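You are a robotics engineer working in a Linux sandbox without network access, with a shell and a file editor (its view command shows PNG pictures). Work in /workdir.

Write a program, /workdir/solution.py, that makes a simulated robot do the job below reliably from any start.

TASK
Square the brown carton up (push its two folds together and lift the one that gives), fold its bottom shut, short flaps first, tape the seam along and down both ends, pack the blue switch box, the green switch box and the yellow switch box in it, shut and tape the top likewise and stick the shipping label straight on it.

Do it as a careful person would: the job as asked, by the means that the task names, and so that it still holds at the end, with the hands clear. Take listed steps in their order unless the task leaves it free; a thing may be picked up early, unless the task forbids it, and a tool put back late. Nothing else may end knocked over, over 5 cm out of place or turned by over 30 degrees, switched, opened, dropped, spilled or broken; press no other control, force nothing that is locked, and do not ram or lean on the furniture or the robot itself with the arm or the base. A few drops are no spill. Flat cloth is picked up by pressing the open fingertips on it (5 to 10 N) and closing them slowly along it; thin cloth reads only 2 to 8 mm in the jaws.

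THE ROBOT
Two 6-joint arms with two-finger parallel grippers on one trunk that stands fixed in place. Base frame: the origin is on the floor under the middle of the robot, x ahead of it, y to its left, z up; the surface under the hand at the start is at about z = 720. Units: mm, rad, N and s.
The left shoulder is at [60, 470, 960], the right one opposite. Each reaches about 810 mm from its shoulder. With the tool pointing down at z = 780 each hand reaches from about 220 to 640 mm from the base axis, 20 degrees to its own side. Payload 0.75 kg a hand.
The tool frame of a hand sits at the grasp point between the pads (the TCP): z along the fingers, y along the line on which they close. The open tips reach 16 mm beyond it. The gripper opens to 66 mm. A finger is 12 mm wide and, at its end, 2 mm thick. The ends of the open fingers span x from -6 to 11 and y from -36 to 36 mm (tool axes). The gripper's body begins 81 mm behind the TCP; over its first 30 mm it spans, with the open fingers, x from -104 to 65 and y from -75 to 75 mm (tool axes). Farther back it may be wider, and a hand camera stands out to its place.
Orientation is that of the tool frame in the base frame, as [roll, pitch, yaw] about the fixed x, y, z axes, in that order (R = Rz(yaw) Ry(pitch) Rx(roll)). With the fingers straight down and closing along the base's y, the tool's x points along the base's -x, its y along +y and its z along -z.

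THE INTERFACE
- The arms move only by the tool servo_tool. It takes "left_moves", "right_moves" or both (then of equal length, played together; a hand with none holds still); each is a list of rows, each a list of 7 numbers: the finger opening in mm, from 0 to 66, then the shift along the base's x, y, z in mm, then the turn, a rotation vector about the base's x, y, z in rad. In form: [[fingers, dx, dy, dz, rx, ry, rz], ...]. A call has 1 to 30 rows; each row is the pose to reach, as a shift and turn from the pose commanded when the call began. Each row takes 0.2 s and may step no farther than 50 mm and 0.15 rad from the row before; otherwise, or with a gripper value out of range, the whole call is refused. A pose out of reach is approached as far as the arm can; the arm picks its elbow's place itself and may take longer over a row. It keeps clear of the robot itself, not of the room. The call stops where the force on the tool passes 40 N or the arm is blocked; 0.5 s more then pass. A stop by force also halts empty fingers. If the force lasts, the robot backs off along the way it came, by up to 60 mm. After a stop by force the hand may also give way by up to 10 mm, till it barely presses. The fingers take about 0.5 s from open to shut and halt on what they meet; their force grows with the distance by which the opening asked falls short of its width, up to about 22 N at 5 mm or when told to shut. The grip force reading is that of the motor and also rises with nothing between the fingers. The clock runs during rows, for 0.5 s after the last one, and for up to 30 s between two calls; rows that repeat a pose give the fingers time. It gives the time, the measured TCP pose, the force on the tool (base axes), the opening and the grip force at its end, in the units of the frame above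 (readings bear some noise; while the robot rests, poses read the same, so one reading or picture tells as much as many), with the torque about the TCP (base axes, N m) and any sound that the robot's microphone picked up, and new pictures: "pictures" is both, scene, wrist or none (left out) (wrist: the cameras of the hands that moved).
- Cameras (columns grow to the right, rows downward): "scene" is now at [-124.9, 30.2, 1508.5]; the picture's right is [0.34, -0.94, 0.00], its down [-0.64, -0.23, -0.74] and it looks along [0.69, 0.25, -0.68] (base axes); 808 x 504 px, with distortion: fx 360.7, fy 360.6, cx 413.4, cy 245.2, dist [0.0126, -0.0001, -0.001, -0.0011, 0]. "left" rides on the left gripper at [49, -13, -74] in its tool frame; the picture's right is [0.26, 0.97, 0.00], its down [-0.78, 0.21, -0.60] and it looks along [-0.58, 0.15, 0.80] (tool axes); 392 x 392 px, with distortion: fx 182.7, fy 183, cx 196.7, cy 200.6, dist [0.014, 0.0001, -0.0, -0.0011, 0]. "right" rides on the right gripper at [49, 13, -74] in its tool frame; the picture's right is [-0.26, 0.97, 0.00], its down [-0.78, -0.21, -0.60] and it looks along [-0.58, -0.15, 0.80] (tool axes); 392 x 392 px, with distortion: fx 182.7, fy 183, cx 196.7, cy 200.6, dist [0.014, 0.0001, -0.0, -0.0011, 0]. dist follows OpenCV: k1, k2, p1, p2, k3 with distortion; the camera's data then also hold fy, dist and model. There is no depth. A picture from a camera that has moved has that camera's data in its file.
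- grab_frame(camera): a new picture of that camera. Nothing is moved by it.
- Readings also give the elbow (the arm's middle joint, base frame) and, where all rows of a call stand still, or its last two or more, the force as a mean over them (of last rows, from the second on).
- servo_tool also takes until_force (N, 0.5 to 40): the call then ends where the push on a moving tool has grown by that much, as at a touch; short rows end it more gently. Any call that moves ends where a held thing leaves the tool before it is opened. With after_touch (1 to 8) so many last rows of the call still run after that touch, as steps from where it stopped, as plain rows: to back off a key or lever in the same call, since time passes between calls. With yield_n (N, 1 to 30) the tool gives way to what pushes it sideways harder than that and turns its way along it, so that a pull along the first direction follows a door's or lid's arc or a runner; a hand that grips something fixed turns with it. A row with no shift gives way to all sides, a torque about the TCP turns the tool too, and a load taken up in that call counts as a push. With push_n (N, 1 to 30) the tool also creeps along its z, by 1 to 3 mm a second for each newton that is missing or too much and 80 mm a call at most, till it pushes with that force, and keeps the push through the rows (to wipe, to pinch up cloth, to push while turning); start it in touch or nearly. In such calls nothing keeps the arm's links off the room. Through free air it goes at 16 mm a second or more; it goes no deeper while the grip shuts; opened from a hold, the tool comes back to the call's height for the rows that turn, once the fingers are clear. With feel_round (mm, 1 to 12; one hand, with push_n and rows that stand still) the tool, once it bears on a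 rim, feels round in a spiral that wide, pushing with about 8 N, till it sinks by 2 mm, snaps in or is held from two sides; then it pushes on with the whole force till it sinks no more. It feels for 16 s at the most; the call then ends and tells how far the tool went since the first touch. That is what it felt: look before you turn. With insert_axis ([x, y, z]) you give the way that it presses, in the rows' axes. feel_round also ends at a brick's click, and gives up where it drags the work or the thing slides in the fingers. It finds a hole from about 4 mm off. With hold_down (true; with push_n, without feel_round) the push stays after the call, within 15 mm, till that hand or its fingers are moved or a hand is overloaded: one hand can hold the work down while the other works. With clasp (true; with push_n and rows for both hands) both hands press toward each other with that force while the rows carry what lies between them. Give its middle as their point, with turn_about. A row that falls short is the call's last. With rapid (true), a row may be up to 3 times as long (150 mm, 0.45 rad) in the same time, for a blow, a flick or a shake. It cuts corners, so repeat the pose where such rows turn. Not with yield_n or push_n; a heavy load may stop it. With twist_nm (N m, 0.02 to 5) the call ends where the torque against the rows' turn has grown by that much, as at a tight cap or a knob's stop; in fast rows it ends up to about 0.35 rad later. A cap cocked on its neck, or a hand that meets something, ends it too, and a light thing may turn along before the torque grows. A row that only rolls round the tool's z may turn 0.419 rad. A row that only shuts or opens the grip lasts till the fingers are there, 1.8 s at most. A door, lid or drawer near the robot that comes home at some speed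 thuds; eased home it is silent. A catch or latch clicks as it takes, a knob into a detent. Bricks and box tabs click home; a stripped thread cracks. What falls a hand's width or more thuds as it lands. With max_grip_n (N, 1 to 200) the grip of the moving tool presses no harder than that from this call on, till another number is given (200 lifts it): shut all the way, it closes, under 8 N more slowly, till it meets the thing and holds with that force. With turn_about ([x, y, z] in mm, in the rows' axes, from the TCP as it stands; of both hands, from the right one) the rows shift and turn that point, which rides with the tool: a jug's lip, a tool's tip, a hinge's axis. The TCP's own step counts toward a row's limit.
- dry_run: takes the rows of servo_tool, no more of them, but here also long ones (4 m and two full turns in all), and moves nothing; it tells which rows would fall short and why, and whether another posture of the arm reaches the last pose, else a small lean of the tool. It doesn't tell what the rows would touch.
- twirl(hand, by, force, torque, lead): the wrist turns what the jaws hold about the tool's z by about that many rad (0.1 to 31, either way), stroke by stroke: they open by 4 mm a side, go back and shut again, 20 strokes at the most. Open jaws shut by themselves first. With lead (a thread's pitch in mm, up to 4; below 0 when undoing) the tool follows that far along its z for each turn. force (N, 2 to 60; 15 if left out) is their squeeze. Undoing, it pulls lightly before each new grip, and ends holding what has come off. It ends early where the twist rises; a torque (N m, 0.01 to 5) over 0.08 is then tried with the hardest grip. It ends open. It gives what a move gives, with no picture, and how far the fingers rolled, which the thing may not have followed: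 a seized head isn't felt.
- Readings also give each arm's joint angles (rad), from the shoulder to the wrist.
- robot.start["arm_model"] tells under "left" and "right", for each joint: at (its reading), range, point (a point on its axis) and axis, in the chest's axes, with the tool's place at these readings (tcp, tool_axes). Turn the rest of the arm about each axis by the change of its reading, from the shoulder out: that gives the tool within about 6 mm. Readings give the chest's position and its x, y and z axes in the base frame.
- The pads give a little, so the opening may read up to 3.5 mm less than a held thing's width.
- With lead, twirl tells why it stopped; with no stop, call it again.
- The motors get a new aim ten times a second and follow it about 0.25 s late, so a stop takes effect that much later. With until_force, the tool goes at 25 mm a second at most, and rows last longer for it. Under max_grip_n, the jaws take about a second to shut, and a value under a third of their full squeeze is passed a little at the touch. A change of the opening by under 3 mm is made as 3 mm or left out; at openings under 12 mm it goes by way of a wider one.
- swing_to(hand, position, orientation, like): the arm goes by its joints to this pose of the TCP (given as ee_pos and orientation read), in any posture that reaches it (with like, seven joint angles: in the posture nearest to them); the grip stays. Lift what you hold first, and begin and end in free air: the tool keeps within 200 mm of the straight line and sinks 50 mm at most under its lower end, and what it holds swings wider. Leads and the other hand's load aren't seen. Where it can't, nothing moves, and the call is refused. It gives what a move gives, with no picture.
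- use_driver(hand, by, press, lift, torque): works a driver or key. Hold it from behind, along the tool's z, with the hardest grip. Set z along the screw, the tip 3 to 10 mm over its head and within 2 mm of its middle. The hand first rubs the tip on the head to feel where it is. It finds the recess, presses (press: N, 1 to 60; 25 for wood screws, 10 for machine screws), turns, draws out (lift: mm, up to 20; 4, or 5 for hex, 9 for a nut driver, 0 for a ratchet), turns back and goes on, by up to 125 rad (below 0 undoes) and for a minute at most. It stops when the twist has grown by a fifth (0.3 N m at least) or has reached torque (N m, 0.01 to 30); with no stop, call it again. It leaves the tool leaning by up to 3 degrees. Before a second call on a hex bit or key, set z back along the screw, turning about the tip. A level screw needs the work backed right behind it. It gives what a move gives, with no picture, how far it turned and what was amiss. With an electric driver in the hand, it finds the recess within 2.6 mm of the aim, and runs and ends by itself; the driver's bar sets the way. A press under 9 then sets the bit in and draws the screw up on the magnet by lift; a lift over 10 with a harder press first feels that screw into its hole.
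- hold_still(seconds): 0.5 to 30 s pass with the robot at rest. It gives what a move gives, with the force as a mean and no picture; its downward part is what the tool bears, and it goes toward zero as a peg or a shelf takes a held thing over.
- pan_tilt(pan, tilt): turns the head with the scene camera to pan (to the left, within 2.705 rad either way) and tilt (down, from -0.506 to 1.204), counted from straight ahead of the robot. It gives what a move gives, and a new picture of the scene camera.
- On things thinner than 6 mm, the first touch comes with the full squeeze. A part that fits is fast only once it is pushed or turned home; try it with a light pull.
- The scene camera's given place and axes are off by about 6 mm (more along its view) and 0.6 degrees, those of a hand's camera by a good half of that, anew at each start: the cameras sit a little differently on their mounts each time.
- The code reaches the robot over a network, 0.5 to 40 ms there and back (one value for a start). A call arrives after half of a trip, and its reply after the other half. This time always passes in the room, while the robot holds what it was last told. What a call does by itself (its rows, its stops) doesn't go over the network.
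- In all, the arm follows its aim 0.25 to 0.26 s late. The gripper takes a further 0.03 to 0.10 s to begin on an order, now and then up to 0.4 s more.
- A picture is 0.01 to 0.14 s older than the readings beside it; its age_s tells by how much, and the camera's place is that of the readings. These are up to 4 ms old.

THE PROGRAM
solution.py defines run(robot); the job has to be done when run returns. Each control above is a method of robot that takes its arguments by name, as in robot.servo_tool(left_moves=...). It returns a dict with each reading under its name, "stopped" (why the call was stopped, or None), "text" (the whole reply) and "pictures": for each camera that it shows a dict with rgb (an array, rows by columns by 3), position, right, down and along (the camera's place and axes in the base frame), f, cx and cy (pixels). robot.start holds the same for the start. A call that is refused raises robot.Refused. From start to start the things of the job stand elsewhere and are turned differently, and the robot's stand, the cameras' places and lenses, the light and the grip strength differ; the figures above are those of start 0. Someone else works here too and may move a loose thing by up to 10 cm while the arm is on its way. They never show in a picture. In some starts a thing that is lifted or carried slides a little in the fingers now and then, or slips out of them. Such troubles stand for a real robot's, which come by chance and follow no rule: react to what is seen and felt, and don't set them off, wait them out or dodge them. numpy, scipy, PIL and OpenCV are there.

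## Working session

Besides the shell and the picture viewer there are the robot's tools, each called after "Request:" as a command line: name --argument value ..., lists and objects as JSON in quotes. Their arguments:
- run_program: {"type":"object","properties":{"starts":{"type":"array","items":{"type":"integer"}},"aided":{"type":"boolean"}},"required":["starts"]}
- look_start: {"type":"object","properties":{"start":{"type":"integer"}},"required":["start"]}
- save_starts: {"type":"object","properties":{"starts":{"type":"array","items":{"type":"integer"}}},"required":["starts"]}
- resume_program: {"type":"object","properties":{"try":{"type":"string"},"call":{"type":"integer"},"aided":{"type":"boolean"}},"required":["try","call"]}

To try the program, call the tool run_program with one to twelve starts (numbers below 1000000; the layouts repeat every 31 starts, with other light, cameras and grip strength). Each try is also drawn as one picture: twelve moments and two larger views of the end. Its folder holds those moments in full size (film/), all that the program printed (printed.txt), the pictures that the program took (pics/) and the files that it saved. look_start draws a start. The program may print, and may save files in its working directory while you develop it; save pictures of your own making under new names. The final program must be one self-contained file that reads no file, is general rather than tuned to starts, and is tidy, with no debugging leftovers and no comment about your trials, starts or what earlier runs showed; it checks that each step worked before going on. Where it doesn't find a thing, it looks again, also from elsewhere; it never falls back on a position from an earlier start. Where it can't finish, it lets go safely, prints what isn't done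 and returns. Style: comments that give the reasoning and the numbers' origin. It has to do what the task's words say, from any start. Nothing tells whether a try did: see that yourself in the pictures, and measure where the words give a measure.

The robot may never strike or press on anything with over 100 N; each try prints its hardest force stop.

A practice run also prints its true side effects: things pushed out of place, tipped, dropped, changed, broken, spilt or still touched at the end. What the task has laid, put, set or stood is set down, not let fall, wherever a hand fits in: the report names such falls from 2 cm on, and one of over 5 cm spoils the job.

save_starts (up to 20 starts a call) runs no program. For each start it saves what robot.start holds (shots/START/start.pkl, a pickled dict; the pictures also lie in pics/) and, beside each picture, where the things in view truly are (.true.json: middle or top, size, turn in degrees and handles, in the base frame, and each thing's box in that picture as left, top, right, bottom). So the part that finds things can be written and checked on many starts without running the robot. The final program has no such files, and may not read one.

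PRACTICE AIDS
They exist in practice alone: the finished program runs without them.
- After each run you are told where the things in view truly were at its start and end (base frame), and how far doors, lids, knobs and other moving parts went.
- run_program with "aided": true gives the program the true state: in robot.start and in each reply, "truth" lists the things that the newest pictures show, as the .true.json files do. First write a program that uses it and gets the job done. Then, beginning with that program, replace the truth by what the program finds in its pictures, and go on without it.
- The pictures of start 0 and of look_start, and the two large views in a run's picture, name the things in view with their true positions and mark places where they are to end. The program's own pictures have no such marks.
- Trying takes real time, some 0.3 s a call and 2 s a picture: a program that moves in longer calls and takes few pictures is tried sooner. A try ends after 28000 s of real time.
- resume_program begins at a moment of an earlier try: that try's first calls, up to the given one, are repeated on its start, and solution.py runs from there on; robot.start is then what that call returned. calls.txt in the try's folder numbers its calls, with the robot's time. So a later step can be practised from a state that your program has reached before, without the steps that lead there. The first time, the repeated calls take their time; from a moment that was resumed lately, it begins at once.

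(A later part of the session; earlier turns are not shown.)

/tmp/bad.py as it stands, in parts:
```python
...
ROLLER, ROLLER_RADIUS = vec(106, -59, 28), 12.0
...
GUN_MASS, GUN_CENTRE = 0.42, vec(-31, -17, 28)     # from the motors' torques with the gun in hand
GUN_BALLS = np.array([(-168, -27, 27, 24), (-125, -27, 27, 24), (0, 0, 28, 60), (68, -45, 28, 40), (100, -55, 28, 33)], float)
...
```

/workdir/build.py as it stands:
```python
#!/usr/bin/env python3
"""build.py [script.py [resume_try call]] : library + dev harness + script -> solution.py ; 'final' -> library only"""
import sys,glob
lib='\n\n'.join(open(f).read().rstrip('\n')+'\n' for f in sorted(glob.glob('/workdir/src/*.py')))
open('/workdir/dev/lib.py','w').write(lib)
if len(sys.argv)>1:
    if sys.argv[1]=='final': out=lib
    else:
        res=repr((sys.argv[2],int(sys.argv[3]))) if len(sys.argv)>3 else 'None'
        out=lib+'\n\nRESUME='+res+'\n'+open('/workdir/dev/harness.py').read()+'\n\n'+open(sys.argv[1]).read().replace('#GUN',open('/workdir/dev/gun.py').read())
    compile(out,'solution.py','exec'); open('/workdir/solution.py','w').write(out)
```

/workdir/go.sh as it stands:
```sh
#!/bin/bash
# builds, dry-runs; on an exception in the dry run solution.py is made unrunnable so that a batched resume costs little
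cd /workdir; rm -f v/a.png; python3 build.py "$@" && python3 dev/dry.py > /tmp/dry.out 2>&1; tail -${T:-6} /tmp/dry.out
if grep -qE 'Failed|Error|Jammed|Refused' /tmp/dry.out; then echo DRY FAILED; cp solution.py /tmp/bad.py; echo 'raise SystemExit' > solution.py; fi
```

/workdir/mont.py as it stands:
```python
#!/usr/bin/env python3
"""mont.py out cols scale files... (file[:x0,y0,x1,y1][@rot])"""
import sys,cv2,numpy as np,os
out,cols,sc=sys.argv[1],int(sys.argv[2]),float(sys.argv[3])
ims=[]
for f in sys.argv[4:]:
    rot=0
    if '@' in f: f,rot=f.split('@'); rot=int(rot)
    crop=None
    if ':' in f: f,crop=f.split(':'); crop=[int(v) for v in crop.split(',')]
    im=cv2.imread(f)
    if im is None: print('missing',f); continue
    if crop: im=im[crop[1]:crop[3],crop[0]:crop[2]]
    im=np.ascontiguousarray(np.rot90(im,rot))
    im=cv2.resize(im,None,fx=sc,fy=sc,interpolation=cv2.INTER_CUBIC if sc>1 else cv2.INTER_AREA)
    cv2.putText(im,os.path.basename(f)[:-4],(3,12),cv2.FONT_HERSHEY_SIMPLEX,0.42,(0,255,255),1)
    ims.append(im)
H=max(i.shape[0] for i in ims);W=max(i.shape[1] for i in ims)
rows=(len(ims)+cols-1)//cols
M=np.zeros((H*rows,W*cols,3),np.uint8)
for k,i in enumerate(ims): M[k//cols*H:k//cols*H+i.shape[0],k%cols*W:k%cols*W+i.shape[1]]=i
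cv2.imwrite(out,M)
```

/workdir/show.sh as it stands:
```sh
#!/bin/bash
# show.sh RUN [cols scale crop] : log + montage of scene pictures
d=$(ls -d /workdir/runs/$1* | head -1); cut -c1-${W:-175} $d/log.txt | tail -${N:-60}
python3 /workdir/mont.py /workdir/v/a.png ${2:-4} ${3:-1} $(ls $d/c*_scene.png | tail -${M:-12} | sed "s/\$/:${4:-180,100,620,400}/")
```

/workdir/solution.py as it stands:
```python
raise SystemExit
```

```bash
cd /workdir; cat src/h_job.py src/i_square.py src/j_shut.py
```

```text
# ----------------------------------------------------------------------------------------------
# The state of the job, and what all its steps need.
# ----------------------------------------------------------------------------------------------
# Where the carton stands to be shut and taped: both hands reach all of it, each from its own end.
WORK = vec(420, -200, -70 * DEG)


class Job:
    def __init__(self, rig):
        self.rig, self.left, self.right = rig, rig.left, rig.right
        self.carton = None
        self.places = {}                   # of the boxes, the "gun" and the "label", while on the bench
        self.gun_home = None

    def things(self, *left_out):
        """All that an arm has to keep clear of."""
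        shapes = [FURNITURE] + [bulk_of(name, place) for name, place in self.places.items() if name not in left_out]
        return joined(*shapes, *([] if "carton" in left_out else [self.carton.shape()]))

    def park(self, *arms):
        for arm in arms or (self.right, self.left):
            travel(arm, PARKED, self.things())

    def begin(self, paths):
        """Bring each hand to the first pose of its path, in a posture that suits all of it."""
        postures = {arm: arm.plan(path) for arm, path in paths.items()}
        for arm, (q, room) in postures.items():
            if room < 0:
                raise Failed(f"the {arm.side} hand cannot reach its work")
        for arm, (q, _) in postures.items():
            travel(arm, q, self.things())
            if len(paths[arm][0]) > 2 and paths[arm][0][2] != arm.opening:
                self.rig.grip(arm, paths[arm][0][2])

    def move(self, paths, speed=150.0, **options):
        """A move in which nothing should stop the hands."""
        if not self.rig.move(paths, speed, **options):
            raise Jammed(f"a hand was stopped: {self.rig.reading['stopped']}")

    def back_off(self, arm, by, speed=120.0):
        self.move({arm: [raised(arm.target, by)]}, speed)

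    def look_round(self):
        """With the arms out of the way, bring the places of the loose things up to date."""
        self.park()
        camera = self.rig.look()
        for name in self.places:
            place = find_thing(camera, name)
            if place is not None:
                self.places[name] = place
        return camera

    def find_carton(self, **unknown):
        """Look for the carton as it should now be, first with the arms where they are."""
        for attempt in range(3):
            if attempt:
                self.park()
            if attempt == 2:
                unknown.update(within=220.0, turn=88)
            found = find_carton(self.rig.look(), self.carton, **unknown)
            if found:
                self.carton = found
                return found
        raise Failed("the carton is not to be seen as it should be")

    def carton_stayed(self):
        """With the hands about to touch it: is the carton still where it was seen?"""
        found, fit = refit([self.rig.look()], self.carton)
        return fit.share > 0.25 and norm((found.place - self.carton.place) * (1, 1, 130)) < 6


def together(*stages):
    """Paths for both hands from stages that each give a pose for both."""
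    return {arm: [stage[arm] for stage in stages] for arm in stages[0]}
# ----------------------------------------------------------------------------------------------
# Squaring the carton up, and standing it on its top flaps.
# ----------------------------------------------------------------------------------------------
# With the camera underneath, these edges of the fingertips lead and hang lowest; tool frame.
TIP_LEADING, TIP_LOWEST = vec(-3, 0, 16), vec(8.5, 0, 16)
# The creases spring back by two fifths, so the carton is pushed to their stop at 135.  For that its left
# fold is lifted, or the left wall would lean on the hand.  Each stage: corner angle, tilt of the
# front wall, its shift toward the right, dips of the left and the right hand, and the push in N.
OPENING = ((25, 0, 0, 73, 80, 10), (45, 0, 15, 70, 86, 7), (65, 0, 30, 64, 90, 5), (82, 0, 40, 52, 90, 4),
           (100, 15, 40, 46, 90, 4), (120, 35, 40, 45, 84, 4), (135, 50, 40, 45, 76, 4))


def fold_hands(job, place, corner, tilt, shift, left_dip, right_dip, gap=0.0):
    """Open hands at the two folds of a carton that lay flat at this place; angles in degrees."""
    along, corner, tilt = level(place[2]), corner * DEG, tilt * DEG
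    pivot = on_bench(place, CARD)[0] + along * ((LENGTH - WIDTH) / 2 + shift)     # the front wall's right end
    left = pivot - LENGTH * (along * np.cos(tilt) - Z * np.sin(tilt))
    right = pivot + WIDTH * (along * np.cos(corner - tilt) + Z * np.sin(corner - tilt))
    hands = {}
    for arm, fold, azimuth, dip in ((job.left, left - along * (gap + 2), place[2] / DEG, left_dip),
                                    (job.right, right + along * gap, place[2] / DEG + 180, right_dip)):
        R = aim(azimuth, dip)
        p = fold - R @ TIP_LEADING
        p[2] = max(fold[2] - 1.5, BENCH + 2) - (R @ TIP_LOWEST)[2]
        hands[arm] = (p, R, OPEN)
    return hands


def fold_stages(job, place):
    """All the poses of squaring up, from above the folds on."""
    beside = fold_hands(job, place, 0, 0, 0, 73, 73, gap=12)
    return [{arm: raised(pose, 70) for arm, pose in beside.items()}, beside] + [fold_hands(job, place, *s[:5]) for s in OPENING]


def squeeze(job, hands, newtons, **options):
    """Push the folds together.  False if the hands ran on, as they do once a fold has slipped by."""
    way = unit(hands[job.right][0] - hands[job.left][0])
    job.move(together(hands), 60, push={job.left: newtons * way, job.right: -newtons * way}, **options)
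    ran_on = sum(SIDE[arm.side] * (arm.pose[0] - arm.target[0]) @ way for arm in hands)
    return ran_on < 4 + 0.8 * newtons


def square_up(job, force=24.0):
    place = job.carton.place
    stages = fold_stages(job, place)
    job.begin(together(*stages))
    if not job.carton_stayed():
        return False
    job.left.point = job.right.point = TIP_LEADING
    job.move(together(stages[1]), 80)
    # The right fold is the one that gives: lifted a little, the folded walls part under the push.
    flat, lifted = (fold_hands(job, place, corner, 0, 0, 73, 73) for corner in (0, 10))
    held = all(squeeze(job, hands, newtons, rest=1) for hands, newtons in
               ((flat, 4), (flat, 13), (lifted, 13), (lifted, (13 + force) / 2), (lifted, force))) \
        and all(squeeze(job, fold_hands(job, place, *stage[:5]), stage[5]) for stage in OPENING)
    if held:
        job.rig.call("hold_still", seconds=15)     # card creeps while it is held
        for stage in ((115, 26, 40, 44, 84), (100, 8, 40, 43, 88), (92, 0, 40, 43, 88)):
            squeeze(job, fold_hands(job, place, *stage), 2)
        middle = place[:2] + level(place[2])[:2] * (40 - WIDTH / 2 * (1 - np.cos(75 * DEG)))
        job.carton = Carton("lying", vec(*middle, place[2]), 75 * DEG)
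    apart = 10 * level(place[2])
    job.move({job.left: [raised(job.left.target, by) for by in (5 * Z - apart, 70 * Z - 2.5 * apart)],
              job.right: [raised(job.right.target, by) for by in (4 * Z + (5 if held else 1) * apart, 60 * Z + 8 * apart)]}, 80)
    job.left.point = job.right.point = TIP
    job.park()
    job.find_carton(corners=[a * DEG for a in (2, 25, 50, 70, 90)], within=80.0, turn=16)
    return job.carton.corner > 60 * DEG


def hoist_hand(carton, edge, turn, bend, lift, roll):
    """The hand that pinches the back wall's free flap, bent outward by `bend`, with the carton
    turned so far from lying to standing (both in degrees) about the front top flap's edge, and
    that edge so high over the given place."""
    p, R = on_bench(edge, lift)
    R = R @ rot_x(SQUARE - turn * DEG)
    crease = p + R @ vec(0, WIDTH * np.sin(carton.corner) + 1.5 * CARD, 2 * LONG_CREASE + FLAP)
    R = R @ rot_x(-bend * DEG)
    return hand_at(crease + R[:, 2] * 48, R @ aim(90, 90, roll), 0.0)


def stand_up(job):
    arm, carton = job.right, job.carton
    goal = vec(*WORK[:2], carton.place[2] + wrap(WORK[2] - carton.place[2], np.pi))
    here = carton.place + (LONG_CREASE + FLAP) * level(carton.place[2] + SQUARE)
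    there = goal - (WIDTH / 2 * np.sin(carton.corner) + CARD) * level(goal[2] + SQUARE)
    # Dragged sideways the carton would fold up again, so it is carried, and then turned about its
    # edge, which does not slide.  The flap is bent at first to keep the hand off the robot's
    # table, and later so that its spring turns the hanging carton ahead of that arc.
    stages = ((here, 0, 35, 0), (here, 16, 19, 0), (here, 32, 3, 25), (there, 52, 30, 15),
              (there, 70, 15, 3), (there, 90, 0, 0))
    outward, paths = carton.pose[1][:, 2], []
    for roll in (-90, 90):
        hoist = [hoist_hand(carton, *stage, roll) for stage in stages]
        # The lower finger goes in under the level flap, and lifts it as the fingers shut.
        paths.append([(*raised(hoist[0], out * outward - down * Z)[:2], opening)
                      for out, down, opening in ((100, 22, OPEN), (0, 22, OPEN), (0, 10, 25))] + hoist)
    path = max(paths, key=lambda poses: arm.plan(poses)[1])
    job.begin({arm: path})
    if not job.carton_stayed():
        return False
    job.move({arm: path[1:2]}, 80)
    job.move({arm: path[2:4]}, 25, rest=2)
    job.move({arm: path[4:]}, 90)
    job.carton = Carton("inverted", goal, carton.corner)
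    job.rig.grip(arm, 30, rest=1)
    job.back_off(arm, 70)
    job.park(arm)
    job.find_carton(corners=[a * DEG for a in (60, 75, 90)], within=80.0, turn=24)
    return True
# ----------------------------------------------------------------------------------------------
# Shutting the four upper flaps.  They spring back, and a long one jams on a short one that is not
# within 4 degrees of shut, so one hand always holds what is shut while the other folds on.
# ----------------------------------------------------------------------------------------------
SKEW = 18      # degrees off the carton's length for the left hand, whose wrist would else be straight


def hook(carton, wall, angle, radius, along, off=0.0):
    """The right hand, upright and open astride a flap, whose outer finger draws that flap in."""
    point = carton.on_flap(wall, max(angle, 0), radius, along, off)[0]
    if angle < 0:                          # a flap that leans out meets the pad with its edge
        edge, face = carton.on_flap(wall, angle, FLAP, along)
        point = edge + off * level(heading(face)) - (FLAP - radius) * Z
    outer = -1 if wall == RIGHT else 1     # so turned, the hand's bulky back is away from the other hand
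    return hand_at(point, aim(carton.place[2] / DEG + 90 * (wall == RIGHT), 90), OPEN, vec(3, outer * OPEN / 2, 16))


def poke(carton, angle, off=0.0):
    """The left hand, shut, with its tip on the left flap."""
    R = aim(carton.place[2] / DEG + SKEW, np.interp(angle, (0, 90), (3, 33)))
    return hand_at(carton.on_flap(LEFT, angle, 52, 0, off)[0], R, 0.0, TIP_LOWEST)


def nip(carton, angle, opening, depth=36.0):
    """The left hand astride the front flap's left edge, turned with that flap."""
    point = carton.on_flap(FRONT, angle, 46 + 0.18 * (36 - depth), depth + 3 - LENGTH / 2, -CARD / 2)[0]
    return hand_at(point, carton.pose[1] @ rot_x(-angle * DEG) @ aim(0, 10), opening)


def holding(carton, x, y, height=0.0):
    """The left hand, open, with its tips on the shut flaps; it comes from the back, out of the tape's way."""
    return hand_at(carton.at(x, y, CARD / 2 + height), aim(carton.place[2] / DEG - 28, 29), OPEN, TIP_LOWEST)


def fold_short_flaps(job):
    carton, left, right = job.carton, job.left, job.right
    start = {wall: carton.flaps[wall] / DEG for wall in (LEFT, RIGHT)}
    approach = [{left: poke(carton, start[LEFT], 40), right: raised(hook(carton, RIGHT, start[RIGHT], 68, 28, 14), 60)},
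                {left: poke(carton, start[LEFT], 12), right: hook(carton, RIGHT, start[RIGHT], 68, 28, 14)},
                {left: poke(carton, start[LEFT]), right: hook(carton, RIGHT, start[RIGHT], 68, 28)}]
    # The two pushes cancel, so the light carton stays put.  The left flap leads at the end, to
    # come under the right hand's idle finger; the open fingers just span the gap between the flaps.
    angles = [(a, a, 68) for a in range(int(max(start.values())) + 14, 40, 14)] + [(50, 45, 68), (70, 60, 69), (86, 75, 70), (92, 90, 72)]
    stages = [{left: poke(carton, a), right: hook(carton, RIGHT, b, radius, 28)} for a, b, radius in angles]
    paths = together(*approach, *stages)
    job.begin({left: paths[left] + [nip(carton, a, 0) for a in (0, 60)] + [holding(carton, -68, 0)], right: paths[right]})
    if not job.carton_stayed():
        return False
    job.move(together(*approach[1:]), 60)
    for stage, (a, b, radius) in zip(stages, angles):
        job.move(together(stage), 50, push={left: -4.3 * carton.on_flap(LEFT, a, 0)[1], right: -4.3 * carton.on_flap(RIGHT, b, 0)[1]})
    job.move({right: [hook(carton, RIGHT, 90, 78.7, 28), raised(hook(carton, RIGHT, 90, 78.7, 28), -11)]}, 25, push={right: -5 * Z}, rest=1)
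    job.carton = carton.changed(corner=SQUARE, flaps=carton.flaps * (1, 0, 1, 0, 1, 1, 1, 1) + SQUARE * vec(0, 1, 0, 1, 0, 0, 0, 0))
    return True


def fold_long_flaps(job):
    left, right = job.left, job.right
    carton, fit = refit([job.rig.look()], job.carton)
    along, inward = carton.pose[1].T[:2]
    start = carton.flaps[FRONT] / DEG
    job.move({left: [raised(left.target, 15 * Z - 20 * along), raised(poke(carton, 90), 45 * Z - 80 * along),
                     nip(carton, start, 36, -25), nip(carton, start, 36)]}, 120)
    job.rig.grip(left, 0, rest=2)
    for a, newtons in ((20, 3), (40, 5), (60, 8)):
        job.move({left: [nip(carton, a, 0)]}, 60, push={left: -newtons * Z})

    start = carton.flaps[BACK] / DEG
    beside = hook(carton, BACK, start, 70, -10, 14)
    job.move({right: [raised(right.target, 40), raised(right.target, 125), raised(beside, 45), beside, hook(carton, BACK, start, 70, -10)]}, 150)
    for a in np.linspace(start, 46, 4)[1:]:
        push = -6.5 * carton.on_flap(BACK, a, 0)[1]
        job.move({right: [hook(carton, BACK, a, 70, -10)], left: [left.target]}, 50,
                 push={right: push, left: -0.7 * (push @ inward) * inward - 8 * Z})
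    astride = hook(carton, BACK, 90, 48.7, -10)
    job.move({right: [raised(astride, 28)], left: [left.target]}, 50, push={right: -9 * Z, left: -4 * Z})
    job.move({left: [nip(carton, 60, 14)]}, rest=1)
    job.move({left: [nip(carton, 60, 14, -25)]}, 80)
    job.move({right: [astride]}, 30, push={right: -11 * Z}, rest=1)
    job.move({left: [holding(carton, -95, 0, 25), holding(carton, -68, 0, 6)]}, 120)
    job.move({left: [holding(carton, -68, 0)]}, 30, push={left: -14 * Z}, rest=1)
    job.carton = carton.changed(flaps=np.r_[[SQUARE] * 4, carton.flaps[4:]])
    job.back_off(right, 70)
```

```bash
cd /workdir; cat src/k_tape.py; echo ------; cat dev/harness.py; echo ------; cat dev/t4.py; echo -----; cat dev/dry.py; echo -----; cat dev/load.py; echo ----; cat dev/t1.py
```

```text
# ----------------------------------------------------------------------------------------------
# Taping.  The tape sticks where the roller presses on the seam, and parts when the gun is drawn off.
# ----------------------------------------------------------------------------------------------
# The hand in the gun's frame: the pads flat on the handle, near the roll so that the weight twists least.
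GUN_GRIP = (vec(-79, -27.4, 32), aim(0, 90, 180))
GUN_MASS, GUN_CENTRE = 0.42, vec(-31, -17, 28)     # from the motors' torques with the gun in hand
GUN_BALLS = np.array([(-168, -27, 27, 24), (-125, -27, 27, 24), (0, 0, 28, 60), (68, -45, 28, 40), (100, -55, 28, 33)], float)
# The roller's way: place along the carton, height over the creases, the gun's lean, and newtons
# toward the left and downward.  The lean follows the pressing, so that little twist comes on the
# grip, as far as it can without the roll touching the bench or the carton.  The soft arm would
# hang on a corner, so the roller goes right past each one before it presses the next face.
END, TOP, TAIL = LENGTH / 2 + CARD + ROLLER_RADIUS, CARD / 2 + ROLLER_RADIUS, 50.0
UP_THE_END = ((END, -TAIL, 54, 5.5, 0), (END, -3, 54, 5.5, 0), (END, TOP, 42, 2.5, 0), (END - 20, TOP, 8, 0, 3),
              (END - 30, TOP, -5, 0, 7), (0, TOP, -9, 0, 7))
DOWN_THE_END = ((-70, TOP, -12, 0, 7), (18 - END, TOP, -22, 0, 6), (-END - 4, 9, -50, 0, 0), (-END - 4, -7, -74, 0, 0),
                (-END, -7, -74, -5, 0), (-END, -28, -76, -5, 0), (-END, -TAIL, -76, -5, 0))
LOWEST_GRIP = 900.0                # the hand hangs 60 mm below this, over the robot's own table


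def gun_in_hand(job, guess):
    """The gun's pose in the right tool's frame, as that hand's camera sees it."""
    arm, cameras = job.right, [job.rig.look("right"), job.rig.look()]

    def pose(x):                           # it can only have slipped and turned in the fingers
        return compose((x[:3], from_rotvec(x[3:])), guess)

    fit = Fit(lambda x: [(camera, part.posed(compose(arm.pose, pose(x)))) for camera in cameras for part in GUN], np.zeros(6),
              (4, 2, 4, 0.05, 0.05, 0.05), (20, 14, 9, 5, 3), spacing=4)
    say('      gun',fit.x[:3],fit.x[3:]/DEG,round(fit.share,2))
    p, R = pose(fit.x)
    arm.point, arm.load = p + R @ ROLLER, (GUN_MASS, p + R @ GUN_CENTRE)
    arm.held = np.column_stack([p + GUN_BALLS[:, :3] @ R.T, GUN_BALLS[:, 3]])
    return p, R


def gun_grasp(arm, place, grip):
    """The hand's pose on a gun that lies there, turned a little if the wrist would be at its end."""
    grasp = compose(on_bench(place), grip)
    for turn in (0, 3, -3, 6, -6, 9, -9):
        pose = (grasp[0], rot_z(turn * DEG) @ grasp[1])
        if arm.plan([raised(pose, 120), pose])[1] > 0.03:
            return pose
    raise Failed("the tape gun's place is out of reach")


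def fetch_gun(job):
    arm = job.right
    for _ in range(2):
        grasp = gun_grasp(arm, job.places["gun"], GUN_GRIP)
        above = raised(grasp, 120)
        job.begin({arm: [(*above, 50.0), grasp]})
        cameras = [job.rig.look(), job.rig.look("right")]
        fit = Fit(lambda x: [(camera, part.posed(on_bench(x))) for camera in cameras for part in GUN],
                  job.places["gun"], (6, 6, 0.08), (16, 10, 6, 4, 3), spacing=5)
        say('gun place',job.places["gun"]/(1,1,DEG),fit.x/(1,1,DEG),fit.share)
        job.places["gun"] = fit.x
        break
    grasp = gun_grasp(arm, job.places["gun"], GUN_GRIP)
    job.begin({arm: [raised(grasp, 120), grasp]})
    job.move({arm: [raised(grasp, 50)]})
    job.move({arm: [grasp]}, 60)
    job.rig.grip(arm, 0, rest=2)
    job.gun_home = job.places.pop("gun")
    gun_in_hand(job, invert(GUN_GRIP))
    arm.load = (GUN_MASS, compose(invert(GUN_GRIP), (GUN_CENTRE, np.eye(3)))[0])
    job.back_off(arm, 100, 80)
    return gun_in_hand(job, invert(GUN_GRIP))


def put_gun_back(job, held):
    arm = job.right
    held = gun_in_hand(job, held)
    down = gun_grasp(arm, job.gun_home, invert(held))
    job.begin({arm: [raised(down, 120), down]})
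    job.move({arm: [raised(down, 15)]})
    job.move({arm: [down]}, 30, push={arm: -3 * Z}, rest=1)
    arm.point, arm.load, arm.held = TIP, None, ()
    job.rig.grip(arm, 50, rest=1)
    job.places["gun"] = job.gun_home
    job.back_off(arm, -100 * arm.target[1][:, 2])


def rolling(carton, held, x, height, lean, *_):
    """The hand whose gun has its roller there."""
    reach = (ROLLER - GUN_GRIP[0])[:2]
    rise = np.clip((LOWEST_GRIP - carton.at(x, 0, height)[2]) / norm(reach), -1, 1)
    lean = max(lean * DEG, heading(reach) - np.arccos(rise))
    front = -Z * np.cos(lean) - X * np.sin(lean)
    R = np.column_stack([front, np.cross(-Y, front), -Y])
    return compose(compose(carton.pose, (vec(x, 0, LONG_CREASE + height) - R @ ROLLER, R)), invert(held))


def steadying(carton, height=0.0):
    """The left hand, shut and turned edgewise, on the back flap beside the tape's way."""
    return hand_at(carton.at(-70, 60, CARD / 2 + height), aim(carton.place[2] / DEG - 28, 29, -60), 0.0, vec(5, 0, 16))


def tape(job, held):
    left, right = job.left, job.right
    carton, fit = refit([job.rig.look()], job.carton)
    say('refit',carton.place/(1,1,DEG),fit.share)
    coming, leaving = ((END + 45, -10, 54), (END + 40, -TAIL, 54), (END + 8, -TAIL, 54)), ((-END - 25, -TAIL, -76), (-END - 50, 80, -50))
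    job.begin({right: [rolling(carton, held, *stage) for stage in coming + UP_THE_END + DOWN_THE_END + leaving]})
    held = gun_in_hand(job, held)
    job.move({right: [rolling(carton, held, *stage) for stage in coming]}, 80)

    def roll(stages):
        for stage in stages:
            job.move({right: [rolling(carton, held, *stage)]}, 50, push={right: carton.pose[1] @ vec(-stage[3], 0, -stage[4])})

    roll(UP_THE_END)
    job.move({left: [holding(carton, -68, 0, 15), steadying(carton, 25), steadying(carton, 6)]}, 100)
    job.move({left: [steadying(carton)]}, 30, push={left: -14 * Z}, rest=1)
    roll(DOWN_THE_END)
    gun_in_hand(job, held)
    job.move({right: [rolling(carton, held, *stage) for stage in leaving]}, 100)
    job.back_off(left, 40)
    return held
------
import pickle as _pk, glob as _glob, os as _os, time as _time, traceback as _tb, sys as _sys
np.set_printoptions(suppress=True,precision=1,linewidth=220)
def say(*a):
    with open('log.txt','a') as f: print(*a,file=f)
def _where():
    fs=[f.name for f in _tb.extract_stack()[:-2] if f.filename.endswith('solution.py')]
    fs=[f for f in fs if f not in('play','move','swing','run','main','call','grip','<module>','<lambda>','<listcomp>','<dictcomp>','look')]
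    return '.'.join(fs[-2:])
def _plain(o):
    if isinstance(o,Carton): return ('Carton',dict(o.__dict__))
    return o
def _unplain(o):
    if isinstance(o,tuple) and len(o)==2 and isinstance(o[0],str) and o[0]=='Carton':
        c=Carton('lying',(0,0,0)); c.__dict__.update(o[1]); return c
    return o
class DevRig(Rig):
    def __init__(s,robot):
        super().__init__(robot); s.n=0; s.mem={}; s.truth={}; s.t0=_time.time(); s.job=Job(s); s.last=''
        s.note(robot.start)
        if RESUME:
            f=f'/workdir/runs/{RESUME[0]}/state_{RESUME[1]:03d}.pkl'
            arms,s.head,s.mem=_pk.load(open(f,'rb')); s.n=RESUME[1]
            for a,d in zip(s.arms,arms): a.__dict__.update(d)
            s.job.__dict__.update({k:_unplain(v) for k,v in s.mem.get('job',{}).items()})
    def note(s,r):
        for t in r.get('truth') or []: s.truth[t['name'].replace('brown carton','c').replace(' switch box','')]=dict(t,n=s.n)
    def state(s):
        s.mem['job']={k:_plain(v) for k,v in s.job.__dict__.items() if k not in('rig','left','right')}
        return ([{k:v for k,v in a.__dict__.items() if k!='rig'} for a in s.arms],s.head,s.mem)
    def save(s): _pk.dump(s.state(),open(f'state_{s.n:03d}.pkl','wb'))
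    def call(s,name,**kw):
        s.save(); r=super().call(name,**kw); s.n+=1; s.last=r['text'] if name=='servo_tool' else s.last; s.note(r); s.reply=r
        rec={k:v for k,v in r.items() if k not in('pictures',)}; rec.update(n=s.n,what=name,where=_where(),reading={k:v for k,v in s.reading.items() if k not in('pictures','text','truth','arm_model')})
        rec['cams']={c:{k:v for k,v in p.items() if k!='rgb'} for c,p in (r.get('pictures') or {}).items()}
        for c,p in (r.get('pictures') or {}).items(): cv2.imwrite(f'c{s.n:03d}_{c}.png',p['rgb'][:,:,::-1])
        with open('log.pkl','ab') as f: _pk.dump(rec,f)
        for l in r['text'].split('\n'):
            if 'heard' in l or 'short' in l or 'left the' in l: say(f'   !{s.n}',l[:160])
        if name=='grab_frame' and r.get('truth') and 'survey' not in rec['where'] and 'take_views' not in rec['where']: s.brief(kw['camera'])
        return r
    def brief(s,cam):
        t={k:v for k,v in s.truth.items() if v['n']==s.n}; f=lambda k:('%.0f'%t[k]['now'] if k in t else '?')
        w=[t[k]['now'] if 'back' not in k else 180-t[k]['now'] for k in ('c left wall','c right wall','c back wall') if k in t]
        b=t.get('c'); m=[(vec(*t[a]['centre'])+t[c]['centre'])/2 for a,c in (('c','c back wall'),('c left wall','c right wall')) if a in t and c in t]
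        say(f'   T#{s.n}',*['%.0f'%v for v in w[:1]],'b',*[f(f'c {q} bottom flap') for q in('front','left','back','right')],'t',*[f(f'c {q} top flap') for q in('front','left','back','right')],'@',*(['%.0f'%v for v in m[0]] if m else '?'),('y%.0f t%s'%(b['yaw'],b['tilt'])) if b else '')
    def play(s,rows,*a,**kw):
        ok=super().play(rows,*a,**kw); w=_where()
        line=f"#{s.n} {w[-14:]} "
        for arm in sorted(rows,key=lambda a:a.side):
            p,R=arm.pose; t,T=arm.target
            f=lambda v:' '.join('%.0f'%x for x in v)
            line+=f"{arm.side[0].upper()} {f(arm.tip)} e {f(p-t)} a{norm(to_rotvec(R@T.T))/DEG:.0f} F {f(arm.force)} w{arm.width:.0f} | "
        if not ok or not (w.endswith('travel') or 'take_views' in w or 'survey' in w): say(line,(s.reply['stopped'] or '')[:90])
        s.save()
        if SPY and any(k in w for k in SPY) and not w.endswith('travel') and not w.endswith('begin'): s.look()
        return ok
    def T(s,*names):
        for k,t in sorted(s.truth.items()):
            if any(n in k for n in names): say('     ',k,t['n'],t.get('centre'),t.get('yaw'),t.get('tilt'))
SPY=()
_fc=find_carton
def find_carton(*a,**k):
    f=_fc(*a,**k); say('     found',None if f is None else f'{f.stance} {f.place/(1,1,DEG)} corner {f.corner/DEG:.0f} flaps {np.round(f.flaps[:4]/DEG)} share {f.share:.2f}'); return f
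def run(robot):
    rig=DevRig(robot)
    try: main(rig,rig.job)
    except Exception:
        say('\n'.join(l.replace('  File ','').split('solution.py')[-1] for l in _tb.format_exc().split('\n')[3:] if l[:4]!='    '))
    rig.save(); say('calls',rig.n,'sim',round(rig.reading['time_s']),'real',round(_time.time()-rig.t0),'cpu',round(_time.process_time()))
def qs(goals): say('   q',*[f"{a.side[0]}{np.round(inverse(a.side,*g[:2],a.goal),2).tolist() if inverse(a.side,*g[:2],a.goal) is not None else None}" for a,g in goals.items()])
------
SPY=('roll',)
def main(rig,job):
    job.find_carton(corners=[80*DEG]); stand_up(job)
    job.find_carton(corners=[80*DEG],flaps=np.r_[[.1]*4,[0]*4]); fold_short_flaps(job); fold_long_flaps(job)
    held=fetch_gun(job); rig.mem['held']=held; held=tape(job,held); put_gun_back(job,held); job.park(); rig.look(); say(rig.sounds); rig.T('gun')
-----
"""runs solution.py against a stand-in robot that just follows; catches planning errors"""
import sys,os,pickle,glob,shutil,numpy as np,cv2
os.makedirs('/tmp/dry',exist_ok=True); os.chdir('/tmp/dry'); [os.remove(f) for f in glob.glob('*')]
G={'__name__':'sol'}; exec(compile(open('/workdir/solution.py').read(),'solution.py','exec'),G)
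def recs(run):
    o=[]
    with open(f'/workdir/runs/{run}/log.pkl','rb') as f:
        while True:
            try: o.append(pickle.load(f))
            except EOFError: return o
run,call=G['RESUME']; rs=[r for r in recs(run) if r['n']<=call]
c0=cv2.imread('/workdir/runs/040_start1/c044_right.png'); r0=recs('040_start1'); pics={'scene':dict(recs('038_start1')[2]['cams']['scene'],rgb=np.zeros((504,808,3),np.uint8))}; pics['left']=pics['right']=dict([r for r in r0 if r['n']==44][0]['cams']['right'],rgb=c0*0); truth=[]
for r in rs:
    for c,p in r['cams'].items(): pics[c]=dict(p,rgb=cv2.imread(f"/workdir/runs/{run}/c{r['n']:03d}_{c}.png")[:,:,::-1])
    if r.get('truth'): truth=r['truth']
class Bot:
    start=dict(rs[-1]['reading'],text='',truth=truth,stopped=None)
    def __getattr__(s,name):
        def f(**k):
            r=dict(s.start,stopped=None,text='',truth=truth,pictures={})
            if name=='grab_frame': r['pictures']={k['camera']:pics.get(k['camera'],pics.get('scene'))}
            return r
        return f
D=G['DevRig']; old=G['Rig'].play
def play(s,rows,*a,**k):
    ok=old(s,rows,*a,**k); s.reading=dict(s.reading)
    for arm in s.arms: s.reading[arm.side+'_joint angles']=np.insert(arm.goal-arm.offset,2,0).tolist(); s.reading[arm.side+'_grip_width']=arm.opening
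    Bot.start=s.reading; return ok
G['Rig'].play=play
G['Job'].carton_stayed=lambda s:True
def fc(s,**k): return s.carton
G['Job'].find_carton=fc
if os.path.exists('/workdir/dev/drypatch.py'): exec(open('/workdir/dev/drypatch.py').read(),G)
G['run'](Bot())
for l in open('log.txt'):
    if l[0]!='#' and 'T#' not in l and l[0]!='(' and l.strip() and 'real time' not in l: print(l.rstrip()[:200])
-----
import sys,pickle,glob; sys.path.insert(0,'/workdir/dev')
from lib import *
np.set_printoptions(suppress=True,precision=1,linewidth=200)
_c={}
import os
def rdir(run): return f'/workdir/runs/{run}' if os.path.isdir(f'/workdir/runs/{run}') else sorted(glob.glob(f'/workdir/runs/{run}*'))[0]
def recs(run):
    if run not in _c:
        o={}
        with open(rdir(run)+'/log.pkl','rb') as f:
            while True:
                try: r=pickle.load(f); o[r['n']]=r
                except EOFError: break
        _c[run]=o
    return _c[run]
def rig_at(run,n):
    d=rdir(run); r=recs(run)[n]
    class B: start=r['reading']
    rig=Rig(B); arms,rig.head,rig.mem=pickle.load(open(f'{d}/state_{n:03d}.pkl','rb'))
    for a,s in zip(rig.arms,arms): a.__dict__.update(s)
    rig.truth={t['name'].replace('brown carton','c').replace(' switch box',''):dict(t,n=n) for t in r.get('truth') or []}; rig.n=n
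    return rig
def cam_at(run,n):
    d=rdir(run); r=recs(run)[n]; rig=rig_at(run,n); (c,p),=r['cams'].items()
    cam=Camera(dict(p,rgb=cv2.imread(f'{d}/c{n:03d}_{c}.png')[:,:,::-1].copy()),rig,c); cam.rig=rig; return cam
def ortho(cam,pose,us,vs,h,sc=3,grid=20):
    U,V=np.meshgrid(np.arange(us[0],us[1],1/sc),np.arange(vs[1],vs[0],-1/sc))
    px=cam.project(pose[0]+np.stack([U,V,np.full_like(U,h)],-1)@pose[1].T).astype(np.float32)
    im=cv2.remap(np.ascontiguousarray(cam.rgb[:,:,::-1]),px,None,cv2.INTER_CUBIC)
    if grid:
        for u in range(int(np.ceil(us[0]/grid))*grid,us[1],grid):
            for v in range(int(np.ceil(vs[0]/grid))*grid,vs[1],grid): cv2.drawMarker(im,(int((u-us[0])*sc),int((vs[1]-v)*sc)),(0,255,255) if u==0 or v==0 else (255,255,0),cv2.MARKER_CROSS,5)
    return im
def overlay(camera,shapes,sc=2,im=None,col=(255,0,255)):
    if im is None: im=cv2.resize(np.ascontiguousarray(camera.rgb[:,:,::-1]),None,fx=sc,fy=sc,interpolation=cv2.INTER_CUBIC)
    for sh in shapes:
        for u in sh.outline(camera,3)[2]: cv2.circle(im,tuple(int(v) for v in np.round((u+.5)*sc-.5)),0,col,-1)
    return im
def sheet(ims,cols,name='/workdir/v/b.png'):
    h=max(i.shape[0] for i in ims); w=max(i.shape[1] for i in ims); o=np.zeros((h*-(-len(ims)//cols),w*cols,3),np.uint8)
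    for k,i in enumerate(ims): o[k//cols*h:k//cols*h+i.shape[0],k%cols*w:k%cols*w+i.shape[1]]=i
    cv2.imwrite(name,o)
----
SPY=('stand_up',)
def main(rig,job):
    c=rig.look(); job.carton=Carton('lying',find_flat_carton(c),FOLDED)
    job.places={n:find_thing(c,n) for n in (*BOXES,'gun','label')}; say({k:v/(1,1,DEG) for k,v in job.places.items()},job.carton.place/(1,1,DEG))
    say(square_up(job) and stand_up(job))
```

```bash
cd /workdir; cat > dev/drypatch.py <<'E'
class _F: share=0.9; x=None
def refit(cameras,carton,*a,**k): return carton,_F
def gun_in_hand(job,guess):
    arm=job.right; p,R=guess
    arm.point, arm.load = p + R @ ROLLER, (GUN_MASS, p + R @ GUN_CENTRE)
    arm.held = np.column_stack([p + GUN_BALLS[:, :3] @ R.T, GUN_BALLS[:, 3]])
    return guess
E
T=12 ./go.sh dev/t4.py 053_start1 66
```

```text
gun place [ 494.1 -432.3  355.1] [ 494.2 -432.2  355.2] 0.4346590909090909
refit [ 420. -200.  -70.] 0.9
[]
      red tape gun 161 [449.0, -437.0, 749.0] -5.0 0
calls 161 sim 127 real 2 cpu 3
```

Request:
resume_program --try "053_start1" --call 66 --aided true

```text
start 1: the program ran to its end; ended at 294 s after 110 calls; force stops 0; side effects: ship carton on the floor; picture: runs/061_start1/film.png
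truly, at the start (base frame, mm): blue switch box middle [446.0, 123.0, 743.0], turned 10.0 degrees; brown carton inside top [331.0, -77.0, 803.0], turned -87.0 degrees; green switch box middle [434.0, 207.0, 743.0], turned 2.0 degrees; yellow switch box middle [428.0, 296.0, 743.0], turned 9.0 degrees; shipping label middle [609.0, 221.0, 795.0], turned -105.0 degrees; brown carton left wall middle [373.0, -44.0, 728.0], turned to 2.0 degrees (shut 90.0, open 0.0); brown carton left bottom flap middle [286.0, -49.0, 728.0], turned to 0.0 degrees (shut 90.0, open 0.0); brown carton front bottom flap middle [284.0, -80.0, 722.0], turned to 0.0 degrees (shut 90.0, open 0.0); brown carton left top flap middle [461.0, -39.0, 728.0], turned to 0.0 degrees (shut 90.0, open 0.0); brown carton front top flap middle [466.0, -69.0, 722.0], turned to 0.0 degrees (shut 90.0, open 0.0); brown carton back wall middle [385.0, -234.0, 731.0], turned to 178.0 degrees (shut 90.0, open 0.0); brown carton back bottom flap middle [293.0, -239.0, 731.0], turned to 0.0 degrees (shut 90.0, open 0.0); brown carton back top flap middle [476.0, -229.0, 731.0], turned to 0.0 degrees (shut 90.0, open 0.0); label feeder middle [634.0, 214.0, 757.0], turned -105.0 degrees
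truly, at the end (base frame, mm): blue switch box middle [446.0, 123.0, 743.0], turned 10.0 degrees; brown carton inside top [801.0, 979.0, 112.0], turned -150.0 degrees; green switch box middle [434.0, 207.0, 743.0], turned 2.0 degrees; yellow switch box middle [428.0, 296.0, 743.0], turned 9.0 degrees; shipping label middle [609.0, 221.0, 795.0], turned -105.0 degrees; red tape gun middle [446.0, -439.0, 749.0], turned -4.0 degrees
truly, parts that move: brown carton left wall turns from 90 (shut) to 0 (open) degrees: 2 at the start, 2 to 90.7 on the way, 90.6 at the end; brown carton left bottom flap turns from 90 (shut) to 0 (open) degrees: 0 at the start, 0 to 101.4 on the way, 89.9 at the end; brown carton front bottom flap turns from 90 (shut) to 0 (open) degrees: 0 at the start, 0 to 90.3 on the way, 90.2 at the end; brown carton left top flap turns from 90 (shut) to 0 (open) degrees: 0 at the start, 0 to 0 on the way, 0 at the end; brown carton front top flap turns from 90 (shut) to 0 (open) degrees: 0 at the start, -1.8 to 0.9 on the way, -0.6 at the end; brown carton back wall turns from 90 (shut) to 0 (open) degrees: 178 at the start, 89.3 to 178 on the way, 89.4 at the end; brown carton back bottom flap turns from 90 (shut) to 0 (open) degrees: 0 at the start, -23.9 to 90.3 on the way, 90.1 at the end; brown carton back top flap turns from 90 (shut) to 0 (open) degrees: 0 at the start, 0 to 3.5 on the way, 1.6 at the end
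```

```bash
cd /workdir; N=110 W=130 M=18 ./show.sh 061 6 0.7 340,60,620,330
```

```text
   T#70 86 b 0 0 0 0 t ? 0 0 -0 @ 378 -118 804 y-87 t0
#71 stand_up R 294 -123 890 e 1 0 -1 a0 F -2 -1 1 w66 |  
#72 stand_up R 294 -124 915 e 1 -1 2 a0 F 1 0 -2 w3 |  
#74 stand_up R 496 -171 952 e -1 1 2 a1 F -6 -4 2 w2 |  
#75 stand_up R 497 -171 949 e -0 1 -1 a0 F -5 -3 -1 w30 |  
#76 nd_up.back_off R 498 -171 1019 e 1 1 -1 a0 F -6 -2 -2 w30 |  
   T#78 85 b 0 ? ? 0 t ? ? ? -0 @ ? y-69 t90
     found inverted [ 419.3 -200.3  -69. ] corner 85 flaps [0. 0. 0. 0.] share 0.77
   T#79 85 b 0 ? ? 0 t ? ? ? -0 @ ? y-69 t90
     found inverted [ 419.5 -200.6  -69.1] corner 85 flaps [ 1. -1. -6.  1.] share 0.89
#81 rt_flaps.begin L 368 -57 952 e -1 -2 -3 a0 F -2 2 1 w0 |  
#83 rt_flaps.begin R 481 -279 1024 e 2 2 -2 a0 F -4 -2 -3 w66 |  
   T#84 85 b 0 0 -6 0 t -0 0 2 ? @ 414 -200 851 y-69 t90
#85 ld_short_flaps L 380 -94 954 e 0 0 -2 a0 F -2 4 1 w0 | R 475 -267 966 e 0 0 -0 a0 F -3 -2 -2 w66 |  
#86 ld_short_flaps L 383 -107 952 e -0 1 -3 a0 F -2 8 2 w0 | R 472 -253 964 e 1 -2 -1 a1 F -3 -6 -0 w66 |  
#87 ld_short_flaps L 388 -119 950 e 1 1 -0 a0 F -2 8 5 w0 | R 468 -239 957 e 2 -2 -1 a1 F -4 -6 1 w66 |  
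#88 ld_short_flaps L 394 -135 940 e 2 0 2 a1 F -1 5 7 w0 | R 463 -223 944 e 1 -2 -3 a0 F 1 -3 4 w66 |  
#89 ld_short_flaps L 397 -144 922 e 2 1 -1 a0 F -0 3 6 w0 | R 460 -213 930 e 1 -3 -4 a1 F 2 -2 4 w66 |  
#90 ld_short_flaps L 395 -146 904 e -0 2 -4 a1 F -2 6 6 w0 | R 458 -207 913 e 1 -5 -4 a1 F 1 -3 4 w66 |  
#91 ld_short_flaps L 394 -147 897 e -2 1 -6 a1 F -3 6 6 w0 | R 458 -205 895 e 3 -8 -4 a1 F 1 -1 4 w66 |  
#92 ld_short_flaps R 456 -198 884 e 2 -7 -4 a1 F 2 -1 5 w66 |  
   T#93 90 b 0 101 -6 101 t 0 0 1 ? @ 418 -207 851 y-68 t90
#94 old_long_flaps L 319 -171 945 e -3 2 -3 a1 F -2 4 2 w36 |  
#95 old_long_flaps L 319 -172 945 e -4 1 -2 a1 F -3 3 1 w2 |  
#96 old_long_flaps L 329 -170 943 e -8 -3 -2 a2 F -4 6 6 w2 |  
#97 old_long_flaps L 342 -165 936 e -7 -3 -1 a1 F -2 2 8 w2 |  
#98 old_long_flaps L 352 -161 922 e -6 -3 -3 a1 F -4 7 12 w2 |  
#99 old_long_flaps R 475 -176 971 e -1 -0 -0 a0 F 5 3 0 w66 |  
#100 old_long_flaps L 353 -161 923 e -5 -3 -2 a1 F -5 -1 12 w2 | R 452 -186 969 e -3 -1 -2 a1 F 8 5 1 w66 |  
#101 old_long_flaps L 353 -161 922 e -5 -3 -3 a2 F -4 -2 10 w2 | R 436 -192 963 e -1 -0 -1 a0 F 8 4 2 w66 |  
#102 old_long_flaps L 353 -161 922 e -5 -3 -3 a2 F -2 -2 10 w2 | R 420 -200 951 e -1 -1 -1 a0 F 6 3 4 w66 |  
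#103 old_long_flaps L 355 -160 921 e -4 -2 -4 a2 F 0 -5 5 w2 | R 420 -199 928 e -1 -0 -4 a1 F -2 -1 14 w66 |  
#104 old_long_flaps L 354 -160 924 e -5 -2 -1 a1 F -6 9 6 w13 |  
#105 old_long_flaps L 344 -97 930 e -0 1 -1 a0 F 1 -4 -3 w14 |  
#106 old_long_flaps R 422 -198 903 e 1 1 -1 a1 F 1 1 22 w64 |  
#107 old_long_flaps L 398 -145 915 e -1 3 -0 a0 F -3 5 1 w66 |  
#108 old_long_flaps L 397 -147 908 e -1 1 -1 a1 F -2 2 22 w66 |  
#109 flaps.back_off R 421 -199 975 e -0 -1 1 a0 F 0 0 -1 w66 |  
#113 etch_gun.begin R 416 -453 856 e 1 -0 -0 a0 F 2 -0 1 w50 |  
   T#114 91 b 90 90 90 90 t 0 0 ? ? @ ? y-67 t90
   T#115 91 b 90 90 90 90 t 0 0 ? -0 @ 420 -208 851 y-67 t90
gun place [ 494.1 -432.3  355.1] [ 490.7 -430.2  354.9] 0.5470085470085471
#117 fetch_gun R 413 -451 786 e 1 0 0 a0 F 0 -1 2 w50 |  
#118 fetch_gun R 412 -450 736 e -0 0 -0 a0 F 1 -1 2 w50 |  
#119 fetch_gun R 412 -450 734 e -0 1 -2 a0 F 0 0 4 w22 |  
   T#120 91 b 90 90 90 90 t 0 0 ? -0 @ ? y-67 t90
   T#121 91 b 90 90 90 90 t 0 0 ? -0 @ ? y-67 t90
      gun [ 1.7  0.4 -3.5] [ 2.3 -0.2 -2. ] 0.28
#122 h_gun.back_off R 413 -450 837 e 1 0 1 a0 F 0 -0 -7 w22 |  
   T#123 91 b 90 90 90 90 t 0 0 ? -0 @ 420 -208 851 y-67 t90
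   T#124 91 b 90 90 90 90 t 0 0 ? -0 @ 420 -208 851 y-67 t90
      gun [ 1.9  0.4 -4.2] [-0.3 -1.8  0.3] 0.39
   T#125 91 b 90 90 90 90 t 0 0 ? -0 @ 420 -208 851 y-67 t90
refit [ 425.  -208.   -66.9] 0.8436213991769548
   T#129 91 b 90 90 90 90 t 0 0 ? ? @ ? y-67 t90
   T#130 91 b 90 90 90 90 t 0 0 ? ? @ ? y-67 t90
      gun [-1.8  0.9  4.1] [-0.3 -1.1 -0.6] 0.46
#131 tape R 554 -478 934 e 1 1 2 a1 F 4 -1 -8 w22 |  
#132 tape.roll R 550 -469 934 e -0 3 1 a2 F 3 -5 -6 w22 |  
   T#133 91 b 90 90 90 90 t 0 0 ? ? @ ? y-68 t90
   !134 heard: rip
#134 tape.roll R 550 -468 980 e -1 4 1 a3 F 0 -3 -7 w22 |  
   T#135 91 b 90 90 90 90 t 0 0 ? ? @ ? y-68 t90
#136 tape.roll R 542 -446 1030 e -0 7 1 a1 F 3 -1 -6 w22 |  
   T#137 91 b 90 90 90 ? t 0 0 ? ? @ ? y-68 t90
#138 tape.roll R 500 -358 1091 e 0 -4 -0 a1 F 3 -1 -4 w22 |  
   T#139 91 b 90 90 90 ? t 0 0 ? ? @ ? y-68 t90
   !140 heard: rip
#140 tape.roll R 479 -309 1099 e -1 -2 -0 a0 F 3 -1 0 w22 |  
   T#141 91 b 90 90 90 ? t 0 0 ? ? @ ? y-68 t90
   !142 heard: rip, rip
#142 tape.roll R 441 -210 1101 e 3 -3 0 a1 F -1 -3 6 w22 |  
   T#143 91 b 90 90 90 ? t 0 0 ? ? @ ? y-68 t90
#144 tape L 456 -120 910 e 1 1 -1 a0 F 0 -1 1 w0 |  
#145 tape L 457 -120 905 e 2 1 1 a1 F -6 9 23 w0 |  
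   !146 heard: rip, rip
#146 tape.roll R 410 -135 1100 e 4 -1 -0 a1 F -2 -3 5 w22 |  
   T#147 91 b 90 90 90 ? t -1 0 ? ? @ ? y-68 t90
   !148 heard: rip
#148 tape.roll R 382 -71 1096 e 3 -0 -1 a2 F 1 -3 4 w22 |  
   T#149 91 b 90 90 90 ? t -1 0 ? ? @ ? y-68 t90
#150 tape.roll R 339 24 1052 e 0 -0 -2 a2 F -1 -4 -4 w22 |  
   T#151 91 b 90 90 90 ? t ? 0 ? ? @ ? y-68 t90
#152 tape.roll R 319 69 976 e -1 1 -1 a2 F 0 -5 -4 w22 |  
   T#153 91 b 90 90 90 ? t -1 0 ? ? @ ? y-68 t90
#154 tape.roll R 322 63 978 e 0 -2 1 a3 F -0 8 -6 w22 |  
   T#155 91 b 90 90 90 ? t -1 0 ? ? @ ? y-68 t90
   !156 heard: rip
#156 tape.roll R 321 66 948 e 0 -1 -2 a2 F -2 1 -1 w22 |  
   T#157 91 b 90 90 90 ? t -1 0 ? ? @ ? y-68 t90
#158 tape.roll R 320 66 927 e -0 -1 -1 a2 F -2 0 -2 w22 |  
   T#159 91 b 90 90 90 ? t -1 0 ? ? @ ? y-68 t90
   T#160 91 b 90 90 90 ? t -1 0 ? ? @ ? y-68 t90
   T#161 91 b 90 90 90 ? t -1 0 ? ? @ ? y-68 t90
      gun [ 1.  -2.1 -1.9] [ 3.1 -1.1  1.7] 0.54
   !162 heard: snap
#162 tape R 320 65 1128 e -1 -2 4 a2 F 0 1 -6 w22 |  
#163 tape.back_off L 457 -118 939 e 3 3 -5 a1 F 1 -1 -4 w0 |  
   T#164 91 b 90 90 90 ? t -1 0 ? ? @ ? y-69 t78
   T#165 91 b 90 90 90 90 t ? 0 ? ? @ ? y-69 t78
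      gun [ 0.6 -1.3 -2.7] [ 2.9 -1.   1.4] 0.33
#169 put_gun_back R 411 -453 751 e -1 -1 2 a0 F -0 0 -3 w22 |  
#170 put_gun_back R 408 -454 734 e -4 -3 0 a1 F -7 -1 13 w22 |  
#171 put_gun_back R 409 -453 732 e -3 -2 -2 a1 F -2 0 2 w50 |  
#172 _back.back_off R 406 -447 833 e 0 -0 -0 a0 F -0 -1 -2 w50 |  
   !174 heard: thud, thud, thud
   T#176 b ? ? ? ? t ? ? ? ? @ ? 
['rip', 'rip', 'rip', 'rip', 'rip', 'rip', 'rip', 'rip', 'snap', 'thud', 'thud', 'thud']
      red tape gun 176 [446.0, -439.0, 749.0] -4.0 0
calls 176 sim 294 real 386 cpu 7
```

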